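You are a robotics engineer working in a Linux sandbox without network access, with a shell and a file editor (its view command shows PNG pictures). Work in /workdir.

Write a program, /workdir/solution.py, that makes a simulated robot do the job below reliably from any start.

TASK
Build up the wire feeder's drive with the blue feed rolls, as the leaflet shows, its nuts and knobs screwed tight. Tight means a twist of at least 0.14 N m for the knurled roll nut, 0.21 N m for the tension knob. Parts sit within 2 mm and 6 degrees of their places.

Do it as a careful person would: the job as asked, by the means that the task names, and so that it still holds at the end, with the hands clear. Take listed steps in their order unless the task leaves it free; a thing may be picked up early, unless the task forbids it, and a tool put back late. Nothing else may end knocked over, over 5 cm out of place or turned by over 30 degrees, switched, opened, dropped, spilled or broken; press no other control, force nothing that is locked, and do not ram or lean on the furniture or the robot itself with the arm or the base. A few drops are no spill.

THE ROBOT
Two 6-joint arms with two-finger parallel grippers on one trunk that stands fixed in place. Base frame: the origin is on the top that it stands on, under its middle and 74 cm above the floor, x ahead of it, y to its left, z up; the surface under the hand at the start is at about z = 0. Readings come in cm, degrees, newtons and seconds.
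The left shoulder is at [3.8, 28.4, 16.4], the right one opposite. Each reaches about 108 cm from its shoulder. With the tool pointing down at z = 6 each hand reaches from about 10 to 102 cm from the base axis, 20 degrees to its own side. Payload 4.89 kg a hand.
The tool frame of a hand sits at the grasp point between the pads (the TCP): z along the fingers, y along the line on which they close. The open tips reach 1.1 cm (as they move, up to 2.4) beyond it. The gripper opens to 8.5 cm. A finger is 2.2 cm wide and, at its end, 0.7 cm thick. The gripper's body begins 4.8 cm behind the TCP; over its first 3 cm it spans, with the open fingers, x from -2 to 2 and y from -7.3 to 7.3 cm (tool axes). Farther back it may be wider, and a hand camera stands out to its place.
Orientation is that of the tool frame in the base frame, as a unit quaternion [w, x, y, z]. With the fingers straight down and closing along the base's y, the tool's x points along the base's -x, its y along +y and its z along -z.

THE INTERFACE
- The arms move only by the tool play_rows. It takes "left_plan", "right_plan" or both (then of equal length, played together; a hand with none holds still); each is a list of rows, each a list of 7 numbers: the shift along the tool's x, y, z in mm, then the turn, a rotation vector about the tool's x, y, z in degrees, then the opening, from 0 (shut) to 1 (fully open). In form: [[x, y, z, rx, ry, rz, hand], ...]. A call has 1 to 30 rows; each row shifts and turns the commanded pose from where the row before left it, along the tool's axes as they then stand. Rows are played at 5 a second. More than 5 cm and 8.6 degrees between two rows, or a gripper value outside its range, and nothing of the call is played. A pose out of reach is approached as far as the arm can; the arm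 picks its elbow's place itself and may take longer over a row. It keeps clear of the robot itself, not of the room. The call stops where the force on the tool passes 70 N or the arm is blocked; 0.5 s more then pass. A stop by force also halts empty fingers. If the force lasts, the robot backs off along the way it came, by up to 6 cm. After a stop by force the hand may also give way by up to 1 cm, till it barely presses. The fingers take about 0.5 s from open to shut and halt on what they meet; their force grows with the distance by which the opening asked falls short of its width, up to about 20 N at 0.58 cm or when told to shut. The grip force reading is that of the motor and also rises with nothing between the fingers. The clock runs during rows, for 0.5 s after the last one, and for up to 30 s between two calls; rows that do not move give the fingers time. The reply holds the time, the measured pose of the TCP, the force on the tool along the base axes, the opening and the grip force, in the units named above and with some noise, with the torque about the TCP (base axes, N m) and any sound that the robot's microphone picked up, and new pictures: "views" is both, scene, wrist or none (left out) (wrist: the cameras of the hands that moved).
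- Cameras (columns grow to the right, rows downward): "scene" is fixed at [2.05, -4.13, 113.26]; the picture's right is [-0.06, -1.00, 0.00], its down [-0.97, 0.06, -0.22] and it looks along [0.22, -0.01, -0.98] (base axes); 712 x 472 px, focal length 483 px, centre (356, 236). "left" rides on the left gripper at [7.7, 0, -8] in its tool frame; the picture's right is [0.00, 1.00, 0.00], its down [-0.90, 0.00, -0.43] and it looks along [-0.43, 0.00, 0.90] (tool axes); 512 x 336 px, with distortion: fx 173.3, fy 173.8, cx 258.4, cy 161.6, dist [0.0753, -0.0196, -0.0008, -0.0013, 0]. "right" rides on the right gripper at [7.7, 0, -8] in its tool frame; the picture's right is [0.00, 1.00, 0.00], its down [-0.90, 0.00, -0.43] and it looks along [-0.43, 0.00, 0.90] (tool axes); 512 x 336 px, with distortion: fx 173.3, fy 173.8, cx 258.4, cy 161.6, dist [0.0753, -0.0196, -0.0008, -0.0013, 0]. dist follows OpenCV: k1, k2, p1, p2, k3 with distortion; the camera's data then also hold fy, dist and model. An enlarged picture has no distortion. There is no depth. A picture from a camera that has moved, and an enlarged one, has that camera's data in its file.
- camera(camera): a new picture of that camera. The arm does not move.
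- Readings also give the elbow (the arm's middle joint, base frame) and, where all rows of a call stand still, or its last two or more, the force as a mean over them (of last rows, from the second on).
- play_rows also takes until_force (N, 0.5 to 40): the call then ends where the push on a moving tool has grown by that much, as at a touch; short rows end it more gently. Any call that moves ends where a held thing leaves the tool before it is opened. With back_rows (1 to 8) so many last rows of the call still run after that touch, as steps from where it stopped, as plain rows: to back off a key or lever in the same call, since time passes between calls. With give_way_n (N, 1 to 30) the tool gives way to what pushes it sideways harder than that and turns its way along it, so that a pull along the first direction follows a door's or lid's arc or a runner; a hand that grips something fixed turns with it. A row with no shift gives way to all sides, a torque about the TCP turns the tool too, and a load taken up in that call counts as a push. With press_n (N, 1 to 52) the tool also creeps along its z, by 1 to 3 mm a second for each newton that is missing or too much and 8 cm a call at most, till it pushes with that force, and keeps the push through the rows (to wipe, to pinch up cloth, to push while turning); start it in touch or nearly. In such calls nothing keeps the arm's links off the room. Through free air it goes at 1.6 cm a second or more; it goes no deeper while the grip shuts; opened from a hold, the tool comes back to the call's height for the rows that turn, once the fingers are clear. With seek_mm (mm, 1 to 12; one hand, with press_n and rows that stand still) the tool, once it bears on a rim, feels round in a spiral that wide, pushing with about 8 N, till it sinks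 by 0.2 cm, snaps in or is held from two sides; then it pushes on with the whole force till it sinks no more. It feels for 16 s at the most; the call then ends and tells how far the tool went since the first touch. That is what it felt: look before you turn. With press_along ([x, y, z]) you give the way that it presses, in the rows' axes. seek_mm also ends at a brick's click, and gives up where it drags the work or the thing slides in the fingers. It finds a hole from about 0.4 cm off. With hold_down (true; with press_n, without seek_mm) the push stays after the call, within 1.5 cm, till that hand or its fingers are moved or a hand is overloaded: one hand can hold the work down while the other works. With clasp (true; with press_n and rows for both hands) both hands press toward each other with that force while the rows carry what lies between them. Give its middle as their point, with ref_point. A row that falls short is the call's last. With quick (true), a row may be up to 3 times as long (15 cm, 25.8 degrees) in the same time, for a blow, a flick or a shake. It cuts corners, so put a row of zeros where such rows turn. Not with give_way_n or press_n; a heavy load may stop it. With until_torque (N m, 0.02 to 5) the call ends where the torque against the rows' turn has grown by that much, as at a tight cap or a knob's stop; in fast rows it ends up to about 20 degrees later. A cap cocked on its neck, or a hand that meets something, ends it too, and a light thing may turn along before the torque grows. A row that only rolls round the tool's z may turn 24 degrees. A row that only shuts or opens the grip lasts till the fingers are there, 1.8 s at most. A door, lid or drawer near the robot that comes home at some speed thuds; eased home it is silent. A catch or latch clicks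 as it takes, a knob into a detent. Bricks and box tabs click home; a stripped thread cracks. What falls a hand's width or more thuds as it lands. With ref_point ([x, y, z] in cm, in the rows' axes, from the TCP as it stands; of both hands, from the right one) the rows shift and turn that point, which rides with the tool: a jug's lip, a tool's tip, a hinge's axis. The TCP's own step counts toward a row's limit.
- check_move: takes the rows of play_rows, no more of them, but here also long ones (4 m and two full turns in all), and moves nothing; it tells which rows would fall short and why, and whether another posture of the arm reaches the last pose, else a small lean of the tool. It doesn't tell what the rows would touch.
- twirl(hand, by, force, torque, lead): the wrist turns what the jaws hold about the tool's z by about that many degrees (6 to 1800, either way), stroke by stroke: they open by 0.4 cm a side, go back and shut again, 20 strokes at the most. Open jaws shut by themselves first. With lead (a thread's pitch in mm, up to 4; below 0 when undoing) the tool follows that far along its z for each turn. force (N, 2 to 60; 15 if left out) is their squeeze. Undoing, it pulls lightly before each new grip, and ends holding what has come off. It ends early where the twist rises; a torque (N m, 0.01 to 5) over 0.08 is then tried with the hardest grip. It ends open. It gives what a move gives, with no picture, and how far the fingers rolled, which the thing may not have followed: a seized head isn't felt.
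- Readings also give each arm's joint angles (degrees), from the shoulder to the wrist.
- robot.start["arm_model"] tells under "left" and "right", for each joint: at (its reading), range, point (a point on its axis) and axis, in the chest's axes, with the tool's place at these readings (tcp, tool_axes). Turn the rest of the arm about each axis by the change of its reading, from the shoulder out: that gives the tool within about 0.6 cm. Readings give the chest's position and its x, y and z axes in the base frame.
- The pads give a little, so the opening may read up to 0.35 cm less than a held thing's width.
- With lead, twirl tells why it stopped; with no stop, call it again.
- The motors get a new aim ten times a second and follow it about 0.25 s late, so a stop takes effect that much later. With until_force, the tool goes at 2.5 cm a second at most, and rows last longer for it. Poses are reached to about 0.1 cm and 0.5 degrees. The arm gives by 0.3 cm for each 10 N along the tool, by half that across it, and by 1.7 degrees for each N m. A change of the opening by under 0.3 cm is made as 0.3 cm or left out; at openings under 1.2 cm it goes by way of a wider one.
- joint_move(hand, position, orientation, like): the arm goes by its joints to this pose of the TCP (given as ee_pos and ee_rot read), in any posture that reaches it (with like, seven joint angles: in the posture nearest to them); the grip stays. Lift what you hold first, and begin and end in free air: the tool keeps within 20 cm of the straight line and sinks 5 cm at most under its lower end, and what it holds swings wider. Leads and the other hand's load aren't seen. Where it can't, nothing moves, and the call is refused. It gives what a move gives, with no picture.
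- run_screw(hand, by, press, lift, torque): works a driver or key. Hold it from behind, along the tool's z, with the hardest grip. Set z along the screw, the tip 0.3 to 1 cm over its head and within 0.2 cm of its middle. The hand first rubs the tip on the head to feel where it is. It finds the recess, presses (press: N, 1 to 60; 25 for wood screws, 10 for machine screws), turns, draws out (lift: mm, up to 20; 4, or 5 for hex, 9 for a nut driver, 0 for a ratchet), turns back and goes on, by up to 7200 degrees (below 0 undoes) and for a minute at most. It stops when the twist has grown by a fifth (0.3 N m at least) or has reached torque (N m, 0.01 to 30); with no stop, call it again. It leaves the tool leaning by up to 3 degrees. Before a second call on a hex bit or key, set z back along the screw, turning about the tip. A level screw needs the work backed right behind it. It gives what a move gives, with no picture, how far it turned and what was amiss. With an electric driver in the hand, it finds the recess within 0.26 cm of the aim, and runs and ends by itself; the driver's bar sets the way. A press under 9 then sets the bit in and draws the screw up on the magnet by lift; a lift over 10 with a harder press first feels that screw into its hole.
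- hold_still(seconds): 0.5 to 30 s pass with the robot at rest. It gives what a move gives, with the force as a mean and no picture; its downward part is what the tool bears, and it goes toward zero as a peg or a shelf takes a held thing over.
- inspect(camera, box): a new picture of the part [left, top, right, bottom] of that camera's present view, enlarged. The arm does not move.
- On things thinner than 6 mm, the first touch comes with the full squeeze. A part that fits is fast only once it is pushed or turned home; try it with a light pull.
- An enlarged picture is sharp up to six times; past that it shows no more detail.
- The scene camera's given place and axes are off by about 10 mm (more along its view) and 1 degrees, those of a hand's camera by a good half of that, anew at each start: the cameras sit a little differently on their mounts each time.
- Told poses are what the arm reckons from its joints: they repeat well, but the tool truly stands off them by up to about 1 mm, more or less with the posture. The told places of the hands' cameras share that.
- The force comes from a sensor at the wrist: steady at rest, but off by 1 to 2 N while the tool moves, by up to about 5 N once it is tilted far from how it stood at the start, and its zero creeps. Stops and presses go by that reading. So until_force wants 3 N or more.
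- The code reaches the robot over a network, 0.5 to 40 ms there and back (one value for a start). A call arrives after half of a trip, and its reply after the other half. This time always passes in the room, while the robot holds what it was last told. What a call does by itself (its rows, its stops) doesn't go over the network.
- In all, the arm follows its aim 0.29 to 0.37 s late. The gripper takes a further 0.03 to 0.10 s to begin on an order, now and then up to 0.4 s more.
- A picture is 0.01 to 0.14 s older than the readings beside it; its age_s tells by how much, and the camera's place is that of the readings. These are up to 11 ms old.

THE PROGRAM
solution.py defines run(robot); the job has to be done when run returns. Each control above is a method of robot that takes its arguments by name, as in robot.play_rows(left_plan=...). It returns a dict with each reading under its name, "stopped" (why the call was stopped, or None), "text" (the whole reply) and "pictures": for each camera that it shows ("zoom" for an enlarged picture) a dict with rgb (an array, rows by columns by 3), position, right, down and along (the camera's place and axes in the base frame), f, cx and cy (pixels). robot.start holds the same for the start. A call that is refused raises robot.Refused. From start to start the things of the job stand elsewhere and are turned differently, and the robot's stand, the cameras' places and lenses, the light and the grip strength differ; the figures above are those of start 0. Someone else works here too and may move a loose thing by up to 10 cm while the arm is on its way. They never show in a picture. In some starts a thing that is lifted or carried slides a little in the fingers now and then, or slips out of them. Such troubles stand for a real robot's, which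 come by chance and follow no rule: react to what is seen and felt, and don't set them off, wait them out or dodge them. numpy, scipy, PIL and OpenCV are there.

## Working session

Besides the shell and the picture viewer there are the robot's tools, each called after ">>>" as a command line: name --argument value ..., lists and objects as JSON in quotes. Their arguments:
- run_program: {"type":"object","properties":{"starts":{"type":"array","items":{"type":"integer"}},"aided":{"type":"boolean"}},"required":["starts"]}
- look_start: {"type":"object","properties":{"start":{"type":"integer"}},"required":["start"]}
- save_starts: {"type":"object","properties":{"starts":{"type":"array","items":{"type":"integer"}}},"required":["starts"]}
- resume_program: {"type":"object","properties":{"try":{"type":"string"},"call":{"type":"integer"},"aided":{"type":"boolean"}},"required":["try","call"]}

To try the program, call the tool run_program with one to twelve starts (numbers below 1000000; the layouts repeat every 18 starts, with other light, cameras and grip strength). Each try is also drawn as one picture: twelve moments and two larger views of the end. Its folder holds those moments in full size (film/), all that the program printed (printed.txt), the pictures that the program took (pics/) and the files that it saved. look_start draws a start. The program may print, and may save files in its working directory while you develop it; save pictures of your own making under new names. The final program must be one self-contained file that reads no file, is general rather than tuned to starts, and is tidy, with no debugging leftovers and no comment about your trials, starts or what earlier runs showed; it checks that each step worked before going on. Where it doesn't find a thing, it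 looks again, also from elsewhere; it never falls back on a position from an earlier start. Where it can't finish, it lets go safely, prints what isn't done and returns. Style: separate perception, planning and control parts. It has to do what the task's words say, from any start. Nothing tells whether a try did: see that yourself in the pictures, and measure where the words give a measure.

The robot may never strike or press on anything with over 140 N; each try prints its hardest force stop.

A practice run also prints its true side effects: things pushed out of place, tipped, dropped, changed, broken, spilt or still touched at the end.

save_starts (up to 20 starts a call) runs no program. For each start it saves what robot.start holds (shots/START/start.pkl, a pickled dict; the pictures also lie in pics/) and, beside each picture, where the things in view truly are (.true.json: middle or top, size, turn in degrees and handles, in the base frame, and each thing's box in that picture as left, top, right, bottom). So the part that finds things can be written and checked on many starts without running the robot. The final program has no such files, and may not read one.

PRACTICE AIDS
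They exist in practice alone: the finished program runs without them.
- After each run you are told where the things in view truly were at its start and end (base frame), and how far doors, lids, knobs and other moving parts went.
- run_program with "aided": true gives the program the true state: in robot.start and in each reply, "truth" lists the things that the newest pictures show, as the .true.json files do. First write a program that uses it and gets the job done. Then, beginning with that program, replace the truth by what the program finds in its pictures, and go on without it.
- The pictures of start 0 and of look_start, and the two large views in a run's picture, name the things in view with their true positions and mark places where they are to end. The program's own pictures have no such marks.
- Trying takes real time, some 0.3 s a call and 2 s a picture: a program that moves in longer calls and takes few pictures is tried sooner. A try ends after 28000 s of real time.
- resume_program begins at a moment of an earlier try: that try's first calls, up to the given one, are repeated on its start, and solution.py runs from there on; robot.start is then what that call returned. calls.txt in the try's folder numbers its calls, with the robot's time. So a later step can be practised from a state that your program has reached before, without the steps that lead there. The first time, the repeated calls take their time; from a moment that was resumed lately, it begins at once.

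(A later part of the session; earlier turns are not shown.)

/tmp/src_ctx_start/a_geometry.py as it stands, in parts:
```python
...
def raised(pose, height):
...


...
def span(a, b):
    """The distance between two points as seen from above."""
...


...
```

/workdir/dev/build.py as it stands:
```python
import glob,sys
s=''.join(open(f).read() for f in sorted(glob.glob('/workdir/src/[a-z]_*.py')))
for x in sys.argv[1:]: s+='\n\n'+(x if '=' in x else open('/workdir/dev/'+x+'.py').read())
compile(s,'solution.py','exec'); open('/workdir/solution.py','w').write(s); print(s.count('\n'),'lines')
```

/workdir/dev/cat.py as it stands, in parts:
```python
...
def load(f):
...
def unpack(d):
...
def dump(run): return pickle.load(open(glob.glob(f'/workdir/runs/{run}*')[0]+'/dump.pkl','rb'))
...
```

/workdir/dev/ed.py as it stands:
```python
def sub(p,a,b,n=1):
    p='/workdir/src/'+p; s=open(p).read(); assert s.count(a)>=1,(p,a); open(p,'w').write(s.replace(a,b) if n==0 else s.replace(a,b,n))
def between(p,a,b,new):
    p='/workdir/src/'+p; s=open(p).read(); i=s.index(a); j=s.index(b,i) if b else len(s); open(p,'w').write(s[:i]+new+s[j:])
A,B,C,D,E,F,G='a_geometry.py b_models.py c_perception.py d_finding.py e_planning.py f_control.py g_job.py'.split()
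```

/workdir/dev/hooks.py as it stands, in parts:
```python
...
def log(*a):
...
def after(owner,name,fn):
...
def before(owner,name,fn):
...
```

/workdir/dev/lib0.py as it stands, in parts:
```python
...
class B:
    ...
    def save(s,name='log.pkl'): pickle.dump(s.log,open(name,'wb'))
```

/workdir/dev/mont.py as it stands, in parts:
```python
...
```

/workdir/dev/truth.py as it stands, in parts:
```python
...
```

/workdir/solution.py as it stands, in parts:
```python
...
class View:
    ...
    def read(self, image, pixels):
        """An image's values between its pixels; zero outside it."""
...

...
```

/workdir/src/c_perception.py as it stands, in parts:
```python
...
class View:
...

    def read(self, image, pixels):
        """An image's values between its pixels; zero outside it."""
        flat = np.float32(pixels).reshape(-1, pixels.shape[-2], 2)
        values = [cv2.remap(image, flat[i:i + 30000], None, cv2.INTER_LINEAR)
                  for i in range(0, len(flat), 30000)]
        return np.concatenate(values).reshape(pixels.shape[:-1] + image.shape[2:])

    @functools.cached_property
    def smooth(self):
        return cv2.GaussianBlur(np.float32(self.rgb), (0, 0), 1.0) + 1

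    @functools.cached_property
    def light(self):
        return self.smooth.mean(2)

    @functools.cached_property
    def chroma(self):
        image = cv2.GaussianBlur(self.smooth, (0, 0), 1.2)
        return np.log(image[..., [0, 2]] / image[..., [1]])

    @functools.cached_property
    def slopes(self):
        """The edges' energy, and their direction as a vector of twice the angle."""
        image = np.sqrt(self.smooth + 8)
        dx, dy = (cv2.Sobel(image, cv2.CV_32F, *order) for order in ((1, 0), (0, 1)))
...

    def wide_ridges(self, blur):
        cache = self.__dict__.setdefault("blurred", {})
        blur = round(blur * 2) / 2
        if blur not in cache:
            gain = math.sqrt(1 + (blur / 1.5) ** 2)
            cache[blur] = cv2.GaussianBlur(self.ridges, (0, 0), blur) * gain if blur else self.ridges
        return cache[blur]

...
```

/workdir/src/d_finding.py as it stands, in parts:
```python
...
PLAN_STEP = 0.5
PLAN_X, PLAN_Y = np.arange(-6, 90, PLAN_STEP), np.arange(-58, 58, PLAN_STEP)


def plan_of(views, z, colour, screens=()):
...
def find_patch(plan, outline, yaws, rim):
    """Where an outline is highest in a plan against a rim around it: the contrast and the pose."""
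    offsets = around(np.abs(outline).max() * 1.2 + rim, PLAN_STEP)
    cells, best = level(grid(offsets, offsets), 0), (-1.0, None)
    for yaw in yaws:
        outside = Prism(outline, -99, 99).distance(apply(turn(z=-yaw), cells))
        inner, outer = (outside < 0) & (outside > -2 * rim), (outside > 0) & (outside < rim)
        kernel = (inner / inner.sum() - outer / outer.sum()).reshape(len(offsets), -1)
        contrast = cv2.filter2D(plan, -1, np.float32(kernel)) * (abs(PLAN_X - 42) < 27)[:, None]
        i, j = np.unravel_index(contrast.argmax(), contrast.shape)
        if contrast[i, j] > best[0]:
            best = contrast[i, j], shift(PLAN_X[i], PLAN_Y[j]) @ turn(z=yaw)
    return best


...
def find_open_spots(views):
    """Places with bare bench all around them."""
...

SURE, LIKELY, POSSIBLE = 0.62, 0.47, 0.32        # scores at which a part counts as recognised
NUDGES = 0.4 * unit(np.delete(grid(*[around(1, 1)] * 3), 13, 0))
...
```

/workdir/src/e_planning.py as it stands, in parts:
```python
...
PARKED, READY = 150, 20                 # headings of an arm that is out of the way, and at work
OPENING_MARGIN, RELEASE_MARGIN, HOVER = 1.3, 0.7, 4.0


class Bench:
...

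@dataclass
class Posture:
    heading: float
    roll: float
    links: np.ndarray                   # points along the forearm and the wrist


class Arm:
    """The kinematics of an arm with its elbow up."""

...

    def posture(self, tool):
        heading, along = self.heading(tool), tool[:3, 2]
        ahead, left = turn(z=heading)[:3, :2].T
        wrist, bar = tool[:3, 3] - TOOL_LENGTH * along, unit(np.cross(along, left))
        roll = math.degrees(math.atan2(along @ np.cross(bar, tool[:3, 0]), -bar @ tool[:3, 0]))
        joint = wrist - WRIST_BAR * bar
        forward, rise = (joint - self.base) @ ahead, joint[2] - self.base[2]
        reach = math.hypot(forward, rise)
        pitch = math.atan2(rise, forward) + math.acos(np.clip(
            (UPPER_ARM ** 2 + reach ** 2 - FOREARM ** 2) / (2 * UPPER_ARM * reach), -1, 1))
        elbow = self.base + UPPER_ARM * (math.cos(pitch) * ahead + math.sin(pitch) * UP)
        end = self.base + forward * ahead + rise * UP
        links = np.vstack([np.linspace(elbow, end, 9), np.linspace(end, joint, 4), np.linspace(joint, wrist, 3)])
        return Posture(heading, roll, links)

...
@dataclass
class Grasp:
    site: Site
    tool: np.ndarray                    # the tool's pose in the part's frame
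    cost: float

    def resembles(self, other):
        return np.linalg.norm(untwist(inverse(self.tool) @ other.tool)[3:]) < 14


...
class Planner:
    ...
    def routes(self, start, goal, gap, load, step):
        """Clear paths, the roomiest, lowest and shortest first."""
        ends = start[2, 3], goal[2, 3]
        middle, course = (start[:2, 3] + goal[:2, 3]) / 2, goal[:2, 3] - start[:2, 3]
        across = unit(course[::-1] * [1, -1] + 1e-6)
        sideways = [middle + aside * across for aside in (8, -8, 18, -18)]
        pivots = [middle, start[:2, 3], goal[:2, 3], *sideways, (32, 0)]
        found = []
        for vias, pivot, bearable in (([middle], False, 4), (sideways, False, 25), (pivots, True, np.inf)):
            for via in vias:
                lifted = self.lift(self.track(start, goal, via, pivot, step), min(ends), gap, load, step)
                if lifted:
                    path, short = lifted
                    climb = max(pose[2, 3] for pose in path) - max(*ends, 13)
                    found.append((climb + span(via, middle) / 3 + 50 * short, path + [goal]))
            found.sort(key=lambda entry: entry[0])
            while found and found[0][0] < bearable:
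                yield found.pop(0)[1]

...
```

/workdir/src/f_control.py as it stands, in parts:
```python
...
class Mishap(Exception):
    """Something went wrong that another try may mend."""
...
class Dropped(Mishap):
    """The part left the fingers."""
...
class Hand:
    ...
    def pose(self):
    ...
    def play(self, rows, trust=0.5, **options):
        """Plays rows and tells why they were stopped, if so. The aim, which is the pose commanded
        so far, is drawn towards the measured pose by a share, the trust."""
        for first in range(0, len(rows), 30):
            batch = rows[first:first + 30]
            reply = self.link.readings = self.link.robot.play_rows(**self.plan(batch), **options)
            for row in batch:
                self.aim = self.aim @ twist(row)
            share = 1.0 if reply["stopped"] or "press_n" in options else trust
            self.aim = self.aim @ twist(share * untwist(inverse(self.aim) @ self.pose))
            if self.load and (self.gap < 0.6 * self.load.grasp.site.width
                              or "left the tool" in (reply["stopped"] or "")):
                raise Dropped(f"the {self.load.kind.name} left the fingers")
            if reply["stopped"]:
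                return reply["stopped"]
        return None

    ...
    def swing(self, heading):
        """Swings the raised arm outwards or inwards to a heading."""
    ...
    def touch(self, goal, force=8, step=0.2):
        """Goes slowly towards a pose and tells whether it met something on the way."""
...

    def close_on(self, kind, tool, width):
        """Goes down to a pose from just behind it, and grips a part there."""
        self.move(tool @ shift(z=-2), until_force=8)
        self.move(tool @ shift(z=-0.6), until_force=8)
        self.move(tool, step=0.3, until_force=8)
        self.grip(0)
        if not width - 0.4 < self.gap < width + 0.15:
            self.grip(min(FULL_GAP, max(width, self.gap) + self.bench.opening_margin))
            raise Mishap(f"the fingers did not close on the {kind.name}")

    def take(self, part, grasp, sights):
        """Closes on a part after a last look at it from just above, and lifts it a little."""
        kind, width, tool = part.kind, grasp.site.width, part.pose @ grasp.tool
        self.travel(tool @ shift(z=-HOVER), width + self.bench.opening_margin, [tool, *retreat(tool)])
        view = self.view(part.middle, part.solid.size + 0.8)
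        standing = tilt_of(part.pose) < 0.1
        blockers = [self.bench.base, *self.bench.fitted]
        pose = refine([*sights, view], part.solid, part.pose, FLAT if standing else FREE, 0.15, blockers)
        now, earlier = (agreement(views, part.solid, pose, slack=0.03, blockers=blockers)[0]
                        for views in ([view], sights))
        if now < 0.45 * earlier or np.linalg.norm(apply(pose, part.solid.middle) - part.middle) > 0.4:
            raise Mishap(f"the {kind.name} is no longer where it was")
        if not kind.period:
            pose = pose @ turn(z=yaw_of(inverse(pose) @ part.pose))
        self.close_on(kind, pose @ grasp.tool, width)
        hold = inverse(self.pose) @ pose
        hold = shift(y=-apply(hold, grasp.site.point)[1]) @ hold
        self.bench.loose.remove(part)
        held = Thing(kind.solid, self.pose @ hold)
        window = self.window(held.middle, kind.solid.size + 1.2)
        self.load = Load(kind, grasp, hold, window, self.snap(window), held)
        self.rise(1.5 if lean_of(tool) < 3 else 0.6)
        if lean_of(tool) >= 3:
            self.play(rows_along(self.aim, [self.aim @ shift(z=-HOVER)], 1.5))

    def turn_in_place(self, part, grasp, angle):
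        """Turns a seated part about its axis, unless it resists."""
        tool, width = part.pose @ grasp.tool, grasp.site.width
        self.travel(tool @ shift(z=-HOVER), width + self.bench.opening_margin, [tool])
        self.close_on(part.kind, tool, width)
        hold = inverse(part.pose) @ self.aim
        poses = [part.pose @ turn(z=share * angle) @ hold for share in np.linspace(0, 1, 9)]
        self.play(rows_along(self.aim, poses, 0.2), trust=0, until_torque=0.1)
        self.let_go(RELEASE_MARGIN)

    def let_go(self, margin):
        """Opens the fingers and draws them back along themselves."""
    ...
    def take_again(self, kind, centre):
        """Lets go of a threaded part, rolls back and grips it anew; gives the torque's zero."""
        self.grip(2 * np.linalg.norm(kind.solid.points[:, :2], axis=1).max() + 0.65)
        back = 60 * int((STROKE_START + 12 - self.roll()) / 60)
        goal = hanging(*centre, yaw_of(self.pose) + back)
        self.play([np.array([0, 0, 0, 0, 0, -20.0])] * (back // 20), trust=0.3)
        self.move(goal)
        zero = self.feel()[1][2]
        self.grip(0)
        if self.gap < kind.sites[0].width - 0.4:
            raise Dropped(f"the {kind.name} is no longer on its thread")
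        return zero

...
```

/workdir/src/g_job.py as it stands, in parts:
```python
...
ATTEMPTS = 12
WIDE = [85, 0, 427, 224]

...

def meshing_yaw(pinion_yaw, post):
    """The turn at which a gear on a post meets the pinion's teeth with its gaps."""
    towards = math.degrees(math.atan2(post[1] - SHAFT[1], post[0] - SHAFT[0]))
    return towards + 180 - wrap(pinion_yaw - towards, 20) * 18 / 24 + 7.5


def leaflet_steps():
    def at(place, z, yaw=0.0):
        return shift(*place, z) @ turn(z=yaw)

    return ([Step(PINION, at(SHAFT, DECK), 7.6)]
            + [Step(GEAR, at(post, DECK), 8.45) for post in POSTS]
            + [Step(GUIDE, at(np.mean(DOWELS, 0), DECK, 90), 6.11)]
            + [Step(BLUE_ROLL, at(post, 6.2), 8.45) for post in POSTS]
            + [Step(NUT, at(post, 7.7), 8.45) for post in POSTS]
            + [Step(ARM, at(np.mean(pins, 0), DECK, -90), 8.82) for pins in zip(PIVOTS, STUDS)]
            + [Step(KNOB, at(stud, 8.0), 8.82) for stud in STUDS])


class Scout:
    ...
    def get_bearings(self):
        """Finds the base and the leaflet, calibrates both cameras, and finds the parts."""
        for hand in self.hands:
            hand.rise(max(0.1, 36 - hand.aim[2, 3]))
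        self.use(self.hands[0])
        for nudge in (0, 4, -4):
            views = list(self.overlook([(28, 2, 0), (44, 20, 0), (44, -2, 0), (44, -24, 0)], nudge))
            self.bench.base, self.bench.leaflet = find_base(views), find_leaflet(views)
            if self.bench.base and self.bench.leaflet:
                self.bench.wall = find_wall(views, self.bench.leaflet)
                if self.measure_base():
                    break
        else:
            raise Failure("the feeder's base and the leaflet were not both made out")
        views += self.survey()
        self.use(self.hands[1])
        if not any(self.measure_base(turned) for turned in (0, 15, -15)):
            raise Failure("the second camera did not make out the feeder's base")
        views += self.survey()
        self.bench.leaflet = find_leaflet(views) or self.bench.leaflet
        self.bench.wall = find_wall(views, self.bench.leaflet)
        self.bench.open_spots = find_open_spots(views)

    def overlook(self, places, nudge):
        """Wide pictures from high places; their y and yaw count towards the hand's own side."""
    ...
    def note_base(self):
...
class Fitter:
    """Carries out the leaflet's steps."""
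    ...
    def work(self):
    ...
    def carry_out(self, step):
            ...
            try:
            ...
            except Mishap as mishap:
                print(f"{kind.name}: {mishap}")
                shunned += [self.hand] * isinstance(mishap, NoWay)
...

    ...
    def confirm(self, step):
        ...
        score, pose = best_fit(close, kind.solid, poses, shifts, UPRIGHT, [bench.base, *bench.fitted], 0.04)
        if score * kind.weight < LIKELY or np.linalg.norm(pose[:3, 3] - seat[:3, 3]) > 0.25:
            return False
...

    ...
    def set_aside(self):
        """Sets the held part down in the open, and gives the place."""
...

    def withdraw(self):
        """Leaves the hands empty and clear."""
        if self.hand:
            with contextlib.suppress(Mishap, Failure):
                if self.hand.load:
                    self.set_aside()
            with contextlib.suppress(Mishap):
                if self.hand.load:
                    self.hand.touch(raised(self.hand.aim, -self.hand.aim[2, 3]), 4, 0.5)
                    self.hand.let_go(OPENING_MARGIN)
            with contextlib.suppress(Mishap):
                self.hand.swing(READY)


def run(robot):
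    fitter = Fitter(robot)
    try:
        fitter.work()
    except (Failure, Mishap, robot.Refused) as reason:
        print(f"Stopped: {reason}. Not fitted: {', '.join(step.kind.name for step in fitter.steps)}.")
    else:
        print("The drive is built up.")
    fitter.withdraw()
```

```bash
cd /workdir && for s in 117 118 119; do awk '/grasps/{f=1} f' runs/039_start$s/log.txt | grep -E "grasps|TURN|confirm|torque|FINAL|MISHAP|>>" | cut -c1-190; grep tighten runs/039_start$s/log.txt | awk '{printf "%s ",$5}'; echo; done
```

```text
[c904 t1250 cpu59] grasps 4
[c904 t1250 cpu59] TURN -11.0
[c911 t1257 cpu59]       ['until_torque'] [20.76, 0.15, 9.21] [-0.4, 0.5, -0.1] [-0.08, -0.03, -0.01] 1.92
[c926 t1268 cpu59]   confirm 0.69 [-0.02 -0.01  0.12] drive pinion at [21.42 -0.06  6.31] tilt 0 yaw 21.7 | true d[-0.08 -0.06  0.11] tilt 0 yaw -158.0
[c926 t1268 cpu59] TURN 7.6056901470735525
[c933 t1278 cpu59]       ['until_torque'] [21.87, -0.64, 9.21] [2.0, 2.6, 0.0] [0.08, -0.09, -0.04] 1.89
[c948 t1291 cpu60]   confirm 0.72 [-0.03 -0.06  0.06] drive pinion at [21.41 -0.11  6.24] tilt 0 yaw -31.1 | true d[-0.09 -0.11  0.04] tilt 0 yaw -151.0
[c951 t1296 cpu60] FINAL bad 0 | pinion -1, r gear -7, r gear -1,  guide, d roll, d roll, ll nut, ll nut, re arm, re arm, n knob, n knob
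0.20 0.21 0.33 0.30 
[c827 t1181 cpu31] grasps 4
[c827 t1181 cpu31] TURN 8.0
[c834 t1188 cpu31]       ['until_torque'] [25.85, 9.89, 9.14] [0.5, 2.0, 0.9] [0.26, -0.22, 0.04] 1.87
[c849 t1200 cpu32]   confirm 0.75 [-0.04 -0.03  0.03] drive pinion at [26.48  9.9   6.21] tilt 0 yaw -22.4 | true d[-0.02 -0.1   0.01] tilt 0 yaw 158.0
[c849 t1200 cpu32] TURN -7.60307473203914
[c856 t1208 cpu32]       ['until_torque'] [25.8, 9.92, 9.19] [-0.9, -0.1, -0.2] [0.15, -0.15, 0.08] 1.87
[c871 t1220 cpu32]   confirm 0.75 [-0.04 -0.05  0.08] drive pinion at [26.49  9.87  6.26] tilt 0 yaw -29.5 | true d[-0.01 -0.13  0.06] tilt 0 yaw 150.0
[c874 t1225 cpu32] FINAL bad 0 | pinion -0, r gear 2, r gear -6,  guide, d roll, d roll, ll nut, ll nut, re arm, re arm, n knob, n knob
0.22 0.22 0.32 0.05 0.33 
[c870 t1215 cpu47] grasps 4
[c870 t1215 cpu47] TURN 11.0
[c877 t1222 cpu47]       ['until_torque'] [25.95, -10.11, 9.23] [-0.1, 1.9, 1.5] [-0.19, 0.05, -0.04] 1.88
[c892 t1234 cpu47]   confirm 0.77 [ 0.01 -0.02 -0.01] drive pinion at [ 26.65 -10.04   6.17] tilt 0 yaw -21.3 | true d[ 0.15 -0.04 -0.03] tilt 0 yaw 158.0
[c892 t1234 cpu47] TURN -8.926262659684895
[c899 t1241 cpu47]       ['until_torque'] [25.91, -10.04, 9.15] [-0.1, 1.4, 1.8] [-0.11, 0.0, 0.01] 1.88
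[c914 t1252 cpu48]   confirm 0.78 [ 0.01 -0.04 -0.01] drive pinion at [ 26.65 -10.06   6.17] tilt 0 yaw -29.9 | true d[ 0.15 -0.06 -0.03] tilt 0 yaw 150.0
[c917 t1257 cpu48] FINAL bad 0 | pinion -0, r gear 2, r gear -7,  guide, d roll, d roll, ll nut, ll nut, re arm, re arm, n knob, n knob
0.20 0.21 0.29 0.30 
```

```bash
cd /workdir && python3 dev/build.py && python3 - <<'E'
import ast,re,collections
s=open('solution.py').read(); t=ast.parse(s)
defs=set()
for n in ast.walk(t):
    if isinstance(n,(ast.FunctionDef,ast.ClassDef)): defs.add(n.name)
    if isinstance(n,ast.Name) and isinstance(n.ctx,ast.Store): defs.add(n.id)
    if isinstance(n,ast.Attribute) and isinstance(n.ctx,ast.Store): defs.add(n.attr)
    if isinstance(n,ast.arg): defs.add(n.arg)
used=set()
for n in ast.walk(t):
    if isinstance(n,ast.Name) and isinstance(n.ctx,ast.Load): used.add(n.id)
    if isinstance(n,ast.Attribute) and isinstance(n.ctx,ast.Load): used.add(n.attr)
print(sorted(defs-used))
for f in ast.walk(t):
    if isinstance(f,ast.FunctionDef):
        st={n.id for n in ast.walk(f) if isinstance(n,ast.Name) and isinstance(n.ctx,ast.Store)}|{a.arg for a in f.args.args}
        ld={n.id for n in ast.walk(f) if isinstance(n,ast.Name) and isinstance(n.ctx,ast.Load)}
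        u=st-ld-{'_','self'}
        if u: print(f.name,u)
L=s.split('\n'); print(collections.Counter(min(len(l)//5*5,125) for l in L if len(l)>=100))
print([f.name for f in ast.walk(t) if isinstance(f,(ast.FunctionDef,ast.ClassDef)) and not ast.get_docstring(f) and f.end_lineno-f.lineno>5 and not f.name.startswith('__')])
E
python3 -m pyflakes --version; python3 -m black --version
```

```text
2192 lines
['_', '__init__', '__post_init__', 'run']
Counter({100: 42, 105: 27, 110: 21, 115: 3})
['Grasp', 'Step', 'leaflet_steps', 'run', 'wide_ridges', 'posture']
python3.13: No module named pyflakes
python3.13: No module named black
```

```bash
cd /workdir && for k in "thread True" "thread False" "home True" "home False" "seek_mm"; do echo "$k: $(cat runs/03[5-9]_*/log.txt runs/02[57]*/log.txt | grep -c "$k")"; done; grep -H -E "thread False|home False" runs/03[5-9]_*/log.txt runs/02[57]*/log.txt | cut -c1-150; grep -h "  confirm" runs/03[5-9]_*/log.txt | awk '$5>0.4{k=$0; sub(/.*\] /,"",k); print $5}' | sort -n | head -8 | tr '\n' ' '; echo; grep -h "  slide" runs/03[5-9]_*/log.txt | awk '{print $5}' | sort -n | awk '{a[NR]=$1} END{print NR; for(i=NR-22;i<=NR;i++) printf "%s ",a[i]}'
```

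```text
thread True: 132
thread False: 0
home True: 270
home False: 1
seek_mm: 14
runs/035_start16/log.txt:[c895 t1162 cpu66]   home False [-0.04  0.06  1.97] F [1.1, -0.1, 6.7]
0.56 0.57 0.57 0.59 0.59 0.61 0.61 0.61 
297
0.000 0.000 0.000 0.000 0.016 0.016 0.018 0.018 0.021 0.026 0.032 0.033 0.033 0.037 0.147 0.168 0.168 0.182 0.229 0.271 0.292 0.431 0.898 
```

```bash
cd /workdir && python3 - <<'E'
exec(open('dev/ed.py').read())
sub(D,'''SURE, LIKELY, POSSIBLE = 0.62, 0.47, 0.32        # scores at which a part counts as recognised''',
'''SURE, LIKELY = 0.62, 0.47               # scores at which an upright part counts as recognised
SEATED, POSSIBLE = 0.4, 0.32            # the same for one on its seat, and one that lies any way''')
sub(G,'if score * kind.weight < LIKELY or','if score * kind.weight < SEATED or')
sub(D,'''PLAN_X, PLAN_Y = np.arange(-6, 90, PLAN_STEP), np.arange(-58, 58, PLAN_STEP)
''','''PLAN_X, PLAN_Y = np.arange(-6, 90, PLAN_STEP), np.arange(-58, 58, PLAN_STEP)
AHEAD = (PLAN_X > 15) & (PLAN_X < 69)   # the stretch of bench between the robot and the wall
''')
sub(D,'(abs(PLAN_X - 42) < 27)[:, None]','AHEAD[:, None]')
sub(C,'''    def wide_ridges(self, blur):
        cache = self.__dict__.setdefault("blurred", {})
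        blur = round(blur * 2) / 2
        if blur not in cache:
            gain = math.sqrt(1 + (blur / 1.5) ** 2)
            cache[blur] = cv2.GaussianBlur(self.ridges, (0, 0), blur) * gain if blur else self.ridges
        return cache[blur]''','''    @functools.cached_property
    def widened(self):
        return {0: self.ridges}

    def wide_ridges(self, blur):
        """The ridges widened by some pixels, for matching what is not yet exactly in place."""
        blur = round(blur * 2) / 2
        if blur not in self.widened:
            self.widened[blur] = cv2.GaussianBlur(self.ridges, (0, 0), blur) * math.hypot(1, blur / 1.5)
        return self.widened[blur]''')
sub(E,'''    def posture(self, tool):
''','''    def posture(self, tool):
        """How the arm stands with its tool at a pose."""
''')
sub(E,'''class Grasp:
''','''class Grasp:
    """A way to hold a part at one of its sites."""
''')
sub(E,'''OPENING_MARGIN, RELEASE_MARGIN, HOVER = 1.3, 0.7, 4.0
''','''OPENING_MARGIN, RELEASE_MARGIN, HOVER = 1.3, 0.7, 4.0
MIDFIELD = (32, 0)                      # a place over which either wrist can turn freely
''')
sub(E,'*sideways, (32, 0)]','*sideways, MIDFIELD]')
between(G,'''@dataclass
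class Step:''','''def meshing_yaw''','''@dataclass
class Step:
    """One part to be fitted: its seat in the base's frame, and the height of the pin it goes on."""
    kind: Kind
    seat: np.ndarray
    pin_top: float


''')
sub(G,'''def leaflet_steps():
''','''def leaflet_steps():
    """The steps in the leaflet's order."""
''')
sub(G,'''WIDE = [85, 0, 427, 224]''','''WIDE = [85, 0, 427, 224]                # the box of a hand camera's view that the fingers leave free''')
sub(G,'''        self.bench.open_spots = find_open_spots(views)
''','''        self.bench.open_spots = find_open_spots(views)
        self.note_base()
''')
sub(G,'''print(f"{kind.name}: {mishap}")''','''print(f"Another try at the {kind.name}: {mishap}.")''')
sub(F,'''raise Dropped(f"the {self.load.kind.name} left the fingers")''','''raise Dropped("it left the fingers")''')
sub(F,'''raise Mishap(f"the {kind.name} is no longer where it was")''','''raise Mishap("it is no longer where it was")''')
sub(F,'''raise Mishap(f"the fingers did not close on the {kind.name}")''','''raise Mishap("the fingers did not close on it")''')
sub(F,'''raise Dropped(f"the {kind.name} is no longer on its thread")''','''raise Dropped("it is no longer on its thread")''')
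sub(F,'def close_on(self, kind, tool, width):','def close_on(self, tool, width):')
sub(F,'self.close_on(kind, pose @ grasp.tool, width)','self.close_on(pose @ grasp.tool, width)')
sub(F,'self.close_on(part.kind, tool, width)','self.close_on(tool, width)')
between(G,'''    def withdraw(self):''',None,'''    def withdraw(self):
        """Leaves the hands empty and clear; a held part is set down, in the open if that can be done."""
        hand = self.hand
        if hand.load:
            with contextlib.suppress(Exception):
                self.set_aside()
        if hand.load:
            with contextlib.suppress(Mishap):
                hand.touch(raised(hand.aim, -hand.aim[2, 3]), 4, 0.5)
            hand.let_go(OPENING_MARGIN)
        elif hand.opening == 0:
            hand.let_go(OPENING_MARGIN)
        with contextlib.suppress(Mishap):
            hand.swing(READY)


def run(robot):
    """Does the job, or stops safely and tells what is left undone."""
    fitter = Fitter(robot)
    try:
        fitter.work()
        print("The drive is built up, with its nuts and knobs tight.")
    except Exception as reason:
        print(f"Stopped: {reason}.")
        for step in fitter.steps:
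            print(f"Not done: {step.kind.name}.")
    fitter.withdraw()
''')
E
grep -n "\.entry" src/*.py dev/hooks.py dev/drops.py
cat >> dev/hooks.py <<'E'
after(None,'find_patch',lambda r,*a:log('patch %.2f'%r[0]))
after(None,'least_squares',lambda r,*a,**k:log('pins',int(np.sum(np.linalg.norm(r.fun[:-6].reshape(-1,2),axis=1)<1.2))))
before(Hand,'turn_in_place',lambda s,p,g,a:log('TURN',a))
E
sed -i 's/ok=np.hypot(\*d\[:2\])<.3 and abs(dz)<.15 and t\[.tilt.\]<3 and/ok=np.hypot(*d[:2])<.3 and abs(dz)<.15 and (t["tilt"]<3 or st.kind.reversible and t["tilt"]>177) and/' dev/hooks.py; grep -n "ok=np" dev/hooks.py | cut -c1-150
python3 dev/build.py hooks "DROPMODE='any';SEED=None;CHANCE=1;TILTS=[0];ONLY=[]" drops
```

```text
90:        ok=np.hypot(*d[:2])<.3 and abs(dz)<.15 and (t["tilt"]<3 or st.kind.reversible and t["tilt"]>177) and abs(y)<(8 if st.kind is GEAR else 4.5)
2382 lines
```

>>> run_program --starts '[120,121,122,123,124,125]' --aided true

```text
start 120: the program ran to its end; ended at 419 s after 369 calls; force stops 0; side effects: none; picture: runs/040_start120/film.png
truly, at the start (base frame, cm): drive pinion middle [14.9, -17.0, 1.2], turned 172.0 degrees; brass wire guide middle [41.0, -18.0, 2.0], turned -66.0 degrees; carrier gear middle [32.5, 31.6, 1.3], turned 24.0 degrees; blue feed roll middle [29.7, 3.4, 0.7], turned -157.0 degrees; pressure arm middle [43.1, 13.2, 1.5], turned -6.0 degrees; carrier gear middle [39.0, -1.1, 1.3], turned 45.0 degrees; blue feed roll middle [20.7, -36.5, 0.7], turned 6.0 degrees; pressure arm middle [47.3, -48.6, 1.5], turned -11.0 degrees; knurled roll nut middle [23.2, 11.4, 0.9], turned -10.0 degrees; tension knob middle [17.3, -10.5, 1.3], turned 45.0 degrees; knurled roll nut middle [21.9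, -50.7, 0.9], turned 107.0 degrees; tension knob middle [43.8, -33.0, 1.3], turned 171.0 degrees; red feed roll middle [33.5, -42.5, 0.7], turned -90.0 degrees; feeder leaflet middle [60.6, -12.2, 13.3], turned -92.0 degrees; red feed roll middle [33.5, 12.5, 0.7], turned -90.0 degrees
truly, at the end (base frame, cm): drive pinion middle [26.5, -15.0, 6.2], turned 150.0 degrees; brass wire guide middle [41.0, -18.0, 2.0], turned -66.0 degrees; carrier gear middle [32.5, 31.6, 1.3], turned 24.0 degrees; blue feed roll middle [29.7, 3.4, 0.7], turned -157.0 degrees; pressure arm middle [43.1, 13.2, 1.5], turned -6.0 degrees; carrier gear middle [36.9, -1.7, 1.7], turned -32.0 degrees; blue feed roll middle [20.7, -36.5, 0.7], turned 6.0 degrees; pressure arm middle [47.3, -48.6, 1.5], turned -11.0 degrees; knurled roll nut middle [23.2, 11.4, 0.9], turned -10.0 degrees; tension knob middle [17.3, -10.5, 1.3], turned 45.0 degrees; knurled roll nut middle [21.9, -50.7, 0.9], turned 107.0 degrees; tension knob middle [43.8, -33.0, 1.3], turned 171.0 degrees; red feed roll middle [33.5, -42.5, 0.7], turned -90.0 degrees; feeder leaflet middle [60.6, -12.2, 13.3], turned -92.0 degrees
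Another try at the drive pinion: released.
Another try at the carrier gear: released.
Stopped: no carrier gear was found.
Not done: carrier gear.
Not done: carrier gear.
Not done: brass wire guide.
Not done: blue feed roll.
Not done: blue feed roll.
Not done: knurled roll nut.
Not done: knurled roll nut.
Not done: pressure arm.
Not done: pressure arm.
Not done: tension knob.
Not done: tension knob.

start 121: the program ran to its end; ended at 1782 s after 1245 calls; force stops 0; side effects: none; picture: runs/040_start121/film.png
truly, at the start (base frame, cm): drive pinion middle [37.5, 28.6, 1.2], turned 66.0 degrees; brass wire guide middle [10.3, -17.6, 2.0], turned -43.0 degrees; carrier gear middle [19.0, -9.2, 1.3], turned 174.0 degrees; blue feed roll middle [37.4, 19.1, 0.7], turned -100.0 degrees; pressure arm middle [50.2, 20.4, 1.5], turned 13.0 degrees; carrier gear middle [40.9, -47.8, 1.3], turned 117.0 degrees; blue feed roll middle [20.9, -19.2, 0.7], turned 52.0 degrees; pressure arm middle [18.4, -31.7, 1.5], turned -108.0 degrees; knurled roll nut middle [38.0, 5.7, 0.9], turned -144.0 degrees; tension knob middle [13.7, 11.2, 1.3], turned -34.0 degrees; knurled roll nut middle [26.1, -35.3, 0.9], turned -153.0 degrees; feeder leaflet middle [56.7, -13.6, 13.3], turned -93.0 degrees; red feed roll middle [33.5, 12.5, 0.7], turned -90.0 degrees
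truly, at the end (base frame, cm): drive pinion middle [26.5, -15.0, 6.2], turned 90.0 degrees; brass wire guide middle [31.0, -15.0, 7.0], turned -90.0 degrees; carrier gear middle [29.0, -11.6, 6.3], turned -176.0 degrees; blue feed roll middle [29.0, -18.5, 6.9], turned -131.0 degrees; pressure arm middle [50.2, 20.4, 1.5], turned 13.0 degrees; carrier gear middle [29.0, -18.4, 6.3], turned 115.0 degrees; blue feed roll middle [28.9, -11.5, 6.9], turned 120.0 degrees; pressure arm middle [15.8, -34.7, 2.2], turned -92.0 degrees; knurled roll nut middle [29.0, -11.6, 8.6], turned -125.0 degrees; tension knob middle [13.7, 11.2, 1.3], turned -34.0 degrees; knurled roll nut middle [29.0, -18.4, 8.6], turned -134.0 degrees; tension knob middle [16.4, -49.5, 1.3], turned 110.0 degrees; red feed roll middle [33.5, -42.5, 0.7], turned -90.0 degrees; feeder leaflet middle [56.7, -13.6, 13.3], turned -93.0 degrees
Another try at the drive pinion: released.
Another try at the carrier gear: released.
Another try at the carrier gear: released.
Another try at the brass wire guide: released.
Another try at the blue feed roll: released.
Another try at the blue feed roll: released.
Another try at the knurled roll nut: released.
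Another try at the knurled roll nut: the arm fell short.
Another try at the knurled roll nut: released.
Another try at the pressure arm: released.
Another try at the pressure arm: no way to take it.
Another try at the pressure arm: no way to take it.
Another try at the pressure arm: no way to take it.
Another try at the pressure arm: no way to take it.
Another try at the pressure arm: no way to take it.
Another try at the pressure arm: no way to take it.
Another try at the pressure arm: no way to take it.
Another try at the pressure arm: no way to take it.
Another try at the pressure arm: no way to take it.
Another try at the pressure arm: no way to take it.
Another try at the pressure arm: no way to take it.
Stopped: the pressure arm could not be fitted.
Not done: pressure arm.
Not done: pressure arm.
Not done: tension knob.
Not done: tension knob.

start 122: the program ran to its end; ended at 1213 s after 984 calls; force stops 0; side effects: none; picture: runs/040_start122/film.png
truly, at the start (base frame, cm): drive pinion middle [41.1, 34.7, 1.2], turned -106.0 degrees; brass wire guide middle [43.2, -13.7, 2.0], turned -39.0 degrees; carrier gear middle [14.2, -0.1, 1.3], turned -156.0 degrees; blue feed roll middle [12.6, 29.7, 0.7], turned 88.0 degrees; pressure arm middle [34.9, 14.0, 1.5], turned 161.0 degrees; blue feed roll middle [15.9, -10.2, 0.7], turned -14.0 degrees; pressure arm middle [34.8, -53.2, 1.5], turned 125.0 degrees; knurled roll nut middle [52.6, 25.6, 0.9], turned -53.0 degrees; tension knob middle [13.6, 19.8, 1.3], turned -166.0 degrees; knurled roll nut middle [25.8, -19.8, 0.9], turned -140.0 degrees; feeder leaflet middle [59.1, -5.7, 13.3], turned -86.0 degrees; red feed roll middle [33.5, 22.5, 0.7], turned -90.0 degrees
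truly, at the end (base frame, cm): drive pinion middle [26.5, -5.0, 6.2], turned -90.0 degrees; brass wire guide middle [31.0, -5.0, 7.0], turned -90.0 degrees; carrier gear middle [29.0, -1.6, 6.3], turned -145.0 degrees; blue feed roll middle [28.9, -8.4, 6.9], turned 90.0 degrees; pressure arm middle [34.9, 14.0, 1.5], turned 161.0 degrees; carrier gear middle [29.0, -8.4, 6.3], turned -33.0 degrees; blue feed roll middle [29.0, -1.5, 6.9], turned 49.0 degrees; pressure arm middle [34.8, -53.2, 1.5], turned 125.0 degrees; knurled roll nut middle [52.6, 25.6, 0.9], turned -53.0 degrees; tension knob middle [13.6, 19.8, 1.3], turned -166.0 degrees; knurled roll nut middle [29.4, -5.0, 6.7], turned -90.0 degrees; tension knob middle [9.7, -27.1, 1.3], turned 13.0 degrees; red feed roll middle [33.5, -32.5, 0.7], turned -90.0 degrees
Another try at the drive pinion: released.
Another try at the drive pinion: it has slid in the fingers.
Another try at the carrier gear: released.
Another try at the carrier gear: released.
Another try at the brass wire guide: released.
Another try at the blue feed roll: it left the fingers.
Another try at the blue feed roll: released.
Another try at the knurled roll nut: released.
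Another try at the knurled roll nut: no way to take it.
Another try at the knurled roll nut: no way to take it.
Another try at the knurled roll nut: no way to take it.
Another try at the knurled roll nut: no way to take it.
Another try at the knurled roll nut: no way to take it.
Another try at the knurled roll nut: no way to take it.
Another try at the knurled roll nut: no way to take it.
Another try at the knurled roll nut: no way to take it.
Another try at the knurled roll nut: no way to take it.
Another try at the knurled roll nut: no way to take it.
Another try at the knurled roll nut: no way to take it.
Stopped: the knurled roll nut could not be fitted.
Not done: knurled roll nut.
Not done: knurled roll nut.
Not done: pressure arm.
Not done: pressure arm.
Not done: tension knob.
Not done: tension knob.

start 123: the program ran to its end; ended at 2093 s after 1579 calls; force stops 0; side effects: none; picture: runs/040_start123/film.png
truly, at the start (base frame, cm): drive pinion middle [16.4, -11.5, 1.2], turned 142.0 degrees; brass wire guide middle [20.9, -33.5, 2.0], turned -112.0 degrees; carrier gear middle [34.9, 36.9, 1.3], turned 5.0 degrees; blue feed roll middle [16.0, 9.4, 0.7], turned 83.0 degrees; pressure arm middle [38.5, 19.5, 1.5], turned -116.0 degrees; carrier gear middle [27.4, -38.7, 1.3], turned 132.0 degrees; blue feed roll middle [18.8, -22.2, 0.7], turned -4.0 degrees; pressure arm middle [48.3, -28.9, 1.5], turned -163.0 degrees; tension knob middle [9.6, 18.8, 1.3], turned 1.0 degrees; knurled roll nut middle [19.3, -28.0, 0.9], turned 156.0 degrees; tension knob middle [29.5, -13.9, 1.3], turned -43.0 degrees; feeder leaflet middle [56.9, -1.0, 13.3], turned -100.0 degrees; red feed roll middle [33.5, 27.5, 0.7], turned -90.0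 degrees; red feed roll middle [33.5, -27.5, 0.7], turned -90.0 degrees
truly, at the end (base frame, cm): drive pinion middle [26.5, 0.0, 6.2], turned 150.0 degrees; brass wire guide middle [31.0, 0.0, 7.0], turned 90.0 degrees; carrier gear middle [29.0, 3.4, 6.3], turned 4.0 degrees; blue feed roll middle [29.0, 3.4, 6.9], turned 88.0 degrees; pressure arm middle [33.8, 3.4, 6.5], turned -90.0 degrees; carrier gear middle [29.0, -3.4, 6.3], turned 130.0 degrees; blue feed roll middle [29.0, -3.4, 6.9], turned 15.0 degrees; pressure arm middle [33.8, -3.4, 6.5], turned -91.0 degrees; knurled roll nut middle [29.0, -3.4, 8.6], turned 52.0 degrees; tension knob middle [35.5, -5.6, 9.2], turned 101.0 degrees; knurled roll nut middle [29.0, 3.4, 8.6], turned -101.0 degrees; tension knob middle [35.5, 5.6, 9.2], turned 51.0 degrees; red feed roll middle [33.5, -27.5, 0.7], turned -90.0 degrees
Another try at the drive pinion: released.
Another try at the carrier gear: released.
Another try at the carrier gear: released.
Another try at the brass wire guide: released.
Another try at the blue feed roll: released.
Another try at the blue feed roll: it left the fingers.
Another try at the blue feed roll: released.
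Another try at the knurled roll nut: released.
Another try at the knurled roll nut: released.
Another try at the pressure arm: released.
Another try at the pressure arm: released.
Another try at the tension knob: released.
Another try at the tension knob: released.
The drive is built up, with its nuts and knobs tight.

start 124: the program ran to its end; ended at 2218 s after 1616 calls; force stops 0; side effects: none; picture: runs/040_start124/film.png
truly, at the start (base frame, cm): drive pinion middle [35.4, 23.3, 1.2], turned 101.0 degrees; brass wire guide middle [55.7, -28.8, 2.0], turned -97.0 degrees; carrier gear middle [13.0, 9.4, 1.3], turned 50.0 degrees; blue feed roll middle [25.8, 44.8, 0.7], turned 179.0 degrees; pressure arm middle [53.3, 27.0, 1.5], turned -51.0 degrees; carrier gear middle [27.0, -46.2, 1.3], turned -167.0 degrees; blue feed roll middle [11.1, -15.7, 0.7], turned -108.0 degrees; pressure arm middle [16.0, -24.6, 1.5], turned 134.0 degrees; knurled roll nut middle [24.8, 36.7, 0.9], turned 46.0 degrees; tension knob middle [16.7, 28.8, 1.3], turned -12.0 degrees; knurled roll nut middle [19.5, -38.1, 0.9], turned 85.0 degrees; tension knob middle [33.3, -37.7, 1.3], turned -78.0 degrees; feeder leaflet middle [54.4, -1.2, 13.3], turned -82.0 degrees; red feed roll middle [28.5, 27.5, 0.7], turned -90.0 degrees
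truly, at the end (base frame, cm): drive pinion middle [21.5, 0.0, 6.2], turned -91.0 degrees; brass wire guide middle [26.0, 0.0, 7.0], turned -90.0 degrees; carrier gear middle [24.0, 3.4, 6.3], turned 49.0 degrees; blue feed roll middle [24.1, -3.4, 6.9], turned 27.0 degrees; pressure arm middle [28.8, -3.4, 6.5], turned -90.0 degrees; carrier gear middle [24.0, -3.4, 6.3], turned -139.0 degrees; blue feed roll middle [23.9, 3.4, 6.9], turned -103.0 degrees; pressure arm middle [28.8, 3.5, 6.5], turned -90.0 degrees; knurled roll nut middle [24.0, 3.4, 8.6], turned 71.0 degrees; tension knob middle [30.5, 5.6, 9.2], turned -10.0 degrees; knurled roll nut middle [24.0, -3.4, 8.6], turned -167.0 degrees; tension knob middle [30.5, -5.6, 9.2], turned -74.0 degrees; red feed roll middle [28.5, -27.5, 0.7], turned -90.0 degrees
Another try at the drive pinion: released.
Another try at the carrier gear: released.
Another try at the carrier gear: released.
Another try at the brass wire guide: released.
Another try at the blue feed roll: released.
Another try at the blue feed roll: released.
Another try at the knurled roll nut: released.
Another try at the knurled roll nut: released.
Another try at the pressure arm: it is no longer where it was.
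Another try at the pressure arm: released.
Another try at the pressure arm: released.
Another try at the tension knob: released.
Another try at the tension knob: released.
The drive is built up, with its nuts and knobs tight.

start 125: the program ran to its end; ended at 2867 s after 2037 calls; force stops 0; side effects: none; picture: runs/040_start125/film.png
truly, at the start (base frame, cm): drive pinion middle [27.1, 16.4, 1.2], turned 12.0 degrees; brass wire guide middle [36.9, -30.7, 2.0], turned 49.0 degrees; carrier gear middle [24.8, 29.8, 1.3], turned -124.0 degrees; blue feed roll middle [41.4, -4.8, 0.7], turned -143.0 degrees; pressure arm middle [42.4, 21.2, 1.5], turned 62.0 degrees; blue feed roll middle [41.7, -24.6, 0.7], turned -60.0 degrees; pressure arm middle [16.1, -18.9, 1.5], turned -51.0 degrees; knurled roll nut middle [56.0, 13.8, 0.9], turned 136.0 degrees; tension knob middle [35.0, 26.5, 1.3], turned -115.0 degrees; tension knob middle [45.0, -39.1, 1.3], turned 113.0 degrees; feeder leaflet middle [59.0, -12.9, 13.3], turned -83.0 degrees; red feed roll middle [33.5, 17.5, 0.7], turned -90.0 degrees; red feed roll middle [33.5, -37.5, 0.7], turned -90.0 degrees
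truly, at the end (base frame, cm): drive pinion middle [26.5, -10.0, 6.2], turned 30.0 degrees; brass wire guide middle [31.0, -10.0, 7.0], turned 89.0 degrees; carrier gear middle [29.0, -6.6, 6.3], turned -130.0 degrees; blue feed roll middle [29.0, -6.6, 6.9], turned -100.0 degrees; pressure arm middle [33.8, -13.4, 6.5], turned -91.0 degrees; carrier gear middle [29.0, -13.4, 6.3], turned 40.0 degrees; blue feed roll middle [29.0, -13.4, 6.9], turned -65.0 degrees; pressure arm middle [33.8, -6.6, 6.5], turned -90.0 degrees; knurled roll nut middle [29.0, -13.4, 8.6], turned 144.0 degrees; tension knob middle [35.5, -15.6, 9.2], turned -148.0 degrees; knurled roll nut middle [29.0, -6.6, 8.6], turned -92.0 degrees; tension knob middle [35.5, -4.4, 9.2], turned -138.0 degrees; red feed roll middle [33.5, -37.5, 0.7], turned -90.0 degrees; feeder leaflet middle [59.0, -12.9, 13.3], turned -83.0 degrees
Another try at the drive pinion: released.
Another try at the carrier gear: no way to take it.
Another try at the carrier gear: released.
Another try at the carrier gear: no way to take it.
Another try at the carrier gear: released.
Another try at the brass wire guide: released.
Another try at the blue feed roll: released.
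Another try at the blue feed roll: no way to take it.
Another try at the blue feed roll: no way to take it.
Another try at the blue feed roll: no way to take it.
Another try at the blue feed roll: no way to take it.
Another try at the blue feed roll: no way to take it.
Another try at the blue feed roll: no way to take it.
Another try at the blue feed roll: no way to take it.
Another try at the blue feed roll: it is no longer where it was.
Another try at the blue feed roll: released.
Another try at the knurled roll nut: released.
Another try at the knurled roll nut: no way to take it.
Another try at the knurled roll nut: released.
Another try at the pressure arm: released.
Another try at the pressure arm: no way to take it.
Another try at the pressure arm: no way to take it.
Another try at the pressure arm: released.
Another try at the tension knob: released.
Another try at the tension knob: released.
The drive is built up, with its nuts and knobs tight.
```

```bash
cd /workdir; awk '/DROP carrier/{f=1} f' runs/040_start120/log.txt | grep -vE " rec |check" | cut -c1-190 | head -30; echo; awk '/DROP pressure/{f=1} f' runs/040_start121/log.txt | grep -vE " rec" | cut -c1-190 | head -12; echo;  awk '/DROP knurled/{f=1} f' runs/040_start122/log.txt | grep -vE " rec" | cut -c1-190 | head -8
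```

```text
[c221 t223 cpu24] DROP carrier gear at [33.99 -6.34 14.14] tilt 0 -> ([36.9, -1.7, 1.7], 142)
[c221 t223 cpu24] MISHAP Dropped released [33.99 -6.34 14.14] gap 0.0
[c232 t232 cpu24]   changes [array([35.28, -4.85,  6.67])]
[c241 t237 cpu35] resolve 0.06 [35.28 -4.85  6.67] carrier gear at [36.52 -2.4   1.49] tilt 176 yaw 6.7 | true d[-0.38 -0.7  -0.21] tilt 142 yaw -32.0
[c245 t250 cpu36]   recLOW pale [36.76 -1.58] 0.25 carrier gear [-0.  -0.3] px/cm 45
[c254 t255 cpu48] resolve 0.28 [36.76 -1.58  1.4 ] carrier gear at [36.65 -1.47  1.79] tilt 129 yaw 90.7 | true d[-0.25  0.23  0.09] tilt 142 yaw -32.0
[c259 t269 cpu48]   recLOW pale [36.74 -1.7 ] 0.25 carrier gear [-0.19 -0.42] px/cm 37
[c264 t271 cpu49]   recLOW pale [37.17 -1.02] 0.17 carrier gear [-0.46 -0.8 ] px/cm 40
[c268 t274 cpu49]   recLOW pale [37.2  -1.86] 0.15 carrier gear [-1.07  1.25] px/cm 24
[c272 t277 cpu49]   rec- pale [37.32 -0.59] 0.14 drive pinion ('carrier gear', 1.2, 142) px/cm 24
[c276 t282 cpu50]   recLOW pale [36.63 -1.48] 0.26 carrier gear [-0.02  0.34] px/cm 34
[c280 t288 cpu50]   rec- pale [36.69 -1.81] 0.25 knurled roll nut ('carrier gear', 0.2, 142) px/cm 30
[c283 t291 cpu50] use right
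[c292 t309 cpu51]   recLOW pale [37.19 -1.94] 0.16 carrier gear [-0.91  1.12] px/cm 24
[c296 t312 cpu51]   rec- pale [37.27 -1.69] 0.29 knurled roll nut ('carrier gear', 0.4, 142) px/cm 24
[c300 t318 cpu51]   rec- pale [36.24 -1.3 ] 0.28 knurled roll nut ('carrier gear', 0.8, 142) px/cm 34
[c304 t323 cpu52]   rec- pale [36.64 -1.85] 0.18 drive pinion ('carrier gear', 0.3, 142) px/cm 30
[c308 t326 cpu52]   recLOW pale [36.89 -1.14] 0.16 carrier gear [ 1.17 -1.3 ] px/cm 30
[c312 t329 cpu52]   rec- pale [37.07 -1.83] 0.19 drive pinion ('carrier gear', 0.2, 142) px/cm 25
[c316 t332 cpu53]   rec- pale [37.23 -1.68] 0.30 knurled roll nut ('carrier gear', 0.3, 142) px/cm 25
[c320 t337 cpu53]   rec- pale [36.97 -1.89] 0.35 knurled roll nut ('carrier gear', 0.2, 142) px/cm 32
[c324 t343 cpu53]   recLOW pale [36.52 -1.8 ] 0.18 carrier gear [ 1.51 -0.27] px/cm 32
[c327 t346 cpu53] use left
[c336 t364 cpu54]   recLOW pale [37.12 -1.96] 0.20 carrier gear [-0.59  1.32] px/cm 25
[c340 t367 cpu54]   recLOW pale [37.05 -1.  ] 0.14 carrier gear [0.5 0.8] px/cm 25
[c344 t372 cpu54]   recLOW pale [36.78 -1.49] 0.29 carrier gear [-0.11 -0.03] px/cm 31
[c348 t378 cpu55]   rec- pale [36.71 -1.74] 0.30 knurled roll nut ('carrier gear', 0.2, 142) px/cm 32
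[c351 t381 cpu55] use right
[c365 t403 cpu68] resolve 0.04 [ 43.22 -31.2    1.4 ] carrier gear at [ 43.76 -32.99   1.16] tilt 2 yaw 3.4 | true d[  6.86 -31.29  -0.54] tilt 142 yaw -32.0
[c368 t419 cpu68] FINAL bad 11 | pinion -0, r gear BAD d[7.99 9.85] dz-6.2 t142 y-2, r gear BAD d[ 7.99 16.65] dz-6.2 t142 y-2,  guide BAD d[10.09 -3.05] dz-5.0 t0 y24, d roll BAD d[ 0.79 14

[c898 t1002 cpu81] DROP pressure arm at [ 32.91 -12.13  14.18] tilt 0 -> ([15.8, -34.7, 2.2], 90)
[c898 t1002 cpu81] MISHAP Dropped released [ 32.91 -12.13  14.18] gap 0.0
[c912 t1011 cpu82]   confirm 0.03 [ 0.09 -0.03 -0.97] pressure arm at [ 33.73 -11.61   5.53] tilt 0 yaw -89.4 | true d[17.93 23.09  3.33] tilt 90 yaw -92.0
[c921 t1016 cpu82]   changes []
[c962 t1052 cpu132] resolve 0.04 [ 15.88 -32.26   1.4 ] pressure arm at [ 16.68 -33.99   2.07] tilt 75 yaw 27.0 | true d[ 0.88  0.71 -0.13] tilt 90 yaw -92.0
[c962 t1052 cpu132] use right
[c976 t1112 cpu178] resolve 0.65 [ 15.54 -33.77   1.4 ] pressure arm at [ 15.7  -34.73   2.21] tilt 90 yaw -1.9 | true d[-0.1  -0.03  0.01] tilt 90 yaw -92.0
[c976 t1112 cpu179] take pressure arm at [ 15.7  -34.73   2.21] tilt 90 yaw -1.9 | true d[-0.1  -0.03  0.01] tilt 90 yaw -92.0 lean 35 site 3 cost 24
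[c977 t1112 cpu179]   check: right hand would fall short: row 11 (row 11: the arm would meet the robot's body; short by 1.4 cm and 0.0 degrees; another posture of the arm reaches the last po
[c978 t1112 cpu179]   check: right hand would fall short: row 13 (row 13: the arm would meet the robot's body; short by 1.4 cm and 0.0 degrees; another posture of the arm reaches the last po
[c978 t1112 cpu179] take pressure arm at [ 15.7  -34.73   2.21] tilt 90 yaw -1.9 | true d[-0.1  -0.03  0.01] tilt 90 yaw -92.0 lean 35 site 3 cost 51
[c979 t1112 cpu179]   check: right hand would fall short: row 16 (row 16: the arm would meet the robot's body; short by 2.1 cm and 0.0 degrees; another posture of the arm reaches the last po

[c730 t760 cpu121] DROP knurled roll nut at [28.81 -1.63 12.15] tilt 0 -> ([29.4, -5.0, 6.7], 93)
[c730 t760 cpu121] MISHAP Dropped released [28.81 -1.63 12.15] gap 0.0
[c741 t772 cpu121]   changes [array([29.4 , -4.94,  7.33]), array([ 25.92, -15.37,   6.94])]
[c750 t777 cpu128] resolve 0.51 [29.4  -4.94  7.33] knurled roll nut at [29.41 -5.01  6.63] tilt 92 yaw 0.7 | true d[ 0.01 -0.01 -0.07] tilt 93 yaw -90.0
[c750 t777 cpu133] MISHAP NoWay no way to take it [29.41  4.06 18.  ] gap 8.53
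[c759 t793 cpu133]   changes [array([29.43, -4.96,  7.35]), array([ 25.93, -15.36,   6.98])]
[c759 t793 cpu133] use left
[c773 t819 cpu140] resolve 0.45 [29.43 -4.96  7.35] knurled roll nut at [29.4  -5.03  6.73] tilt 93 yaw -1.3 | true d[-0.   -0.03  0.03] tilt 93 yaw -90.0
```

```bash
cd /workdir/dev && cat > t12.py <<'E'
from cat import *
rows=[]
for run,P in (('040_start120',(36.9,-1.7)),('040_start121',(15.8,-34.7)),('040_start122',(29.4,-5))):
    D=dump(run); R=[d for d in D if d[0]=='resolve' and span(d[3],P)<4][-1:]
    if R: ims=[unpack(x).rgb for x in R[0][1]]
    else: ims=[unpack(d[1]).rgb for d in D if d[0]=='rec' and span(d[3],P)<4][-3:]
    ims+=[ims[-1]*0]*3
    rows.append(np.hstack([cv2.resize(i,(460,300)) for i in ims[:3]]))
Image.fromarray(np.vstack(rows)).save('/tmp/m.png')
E
python3 t12.py
```

```text
(no output)
```

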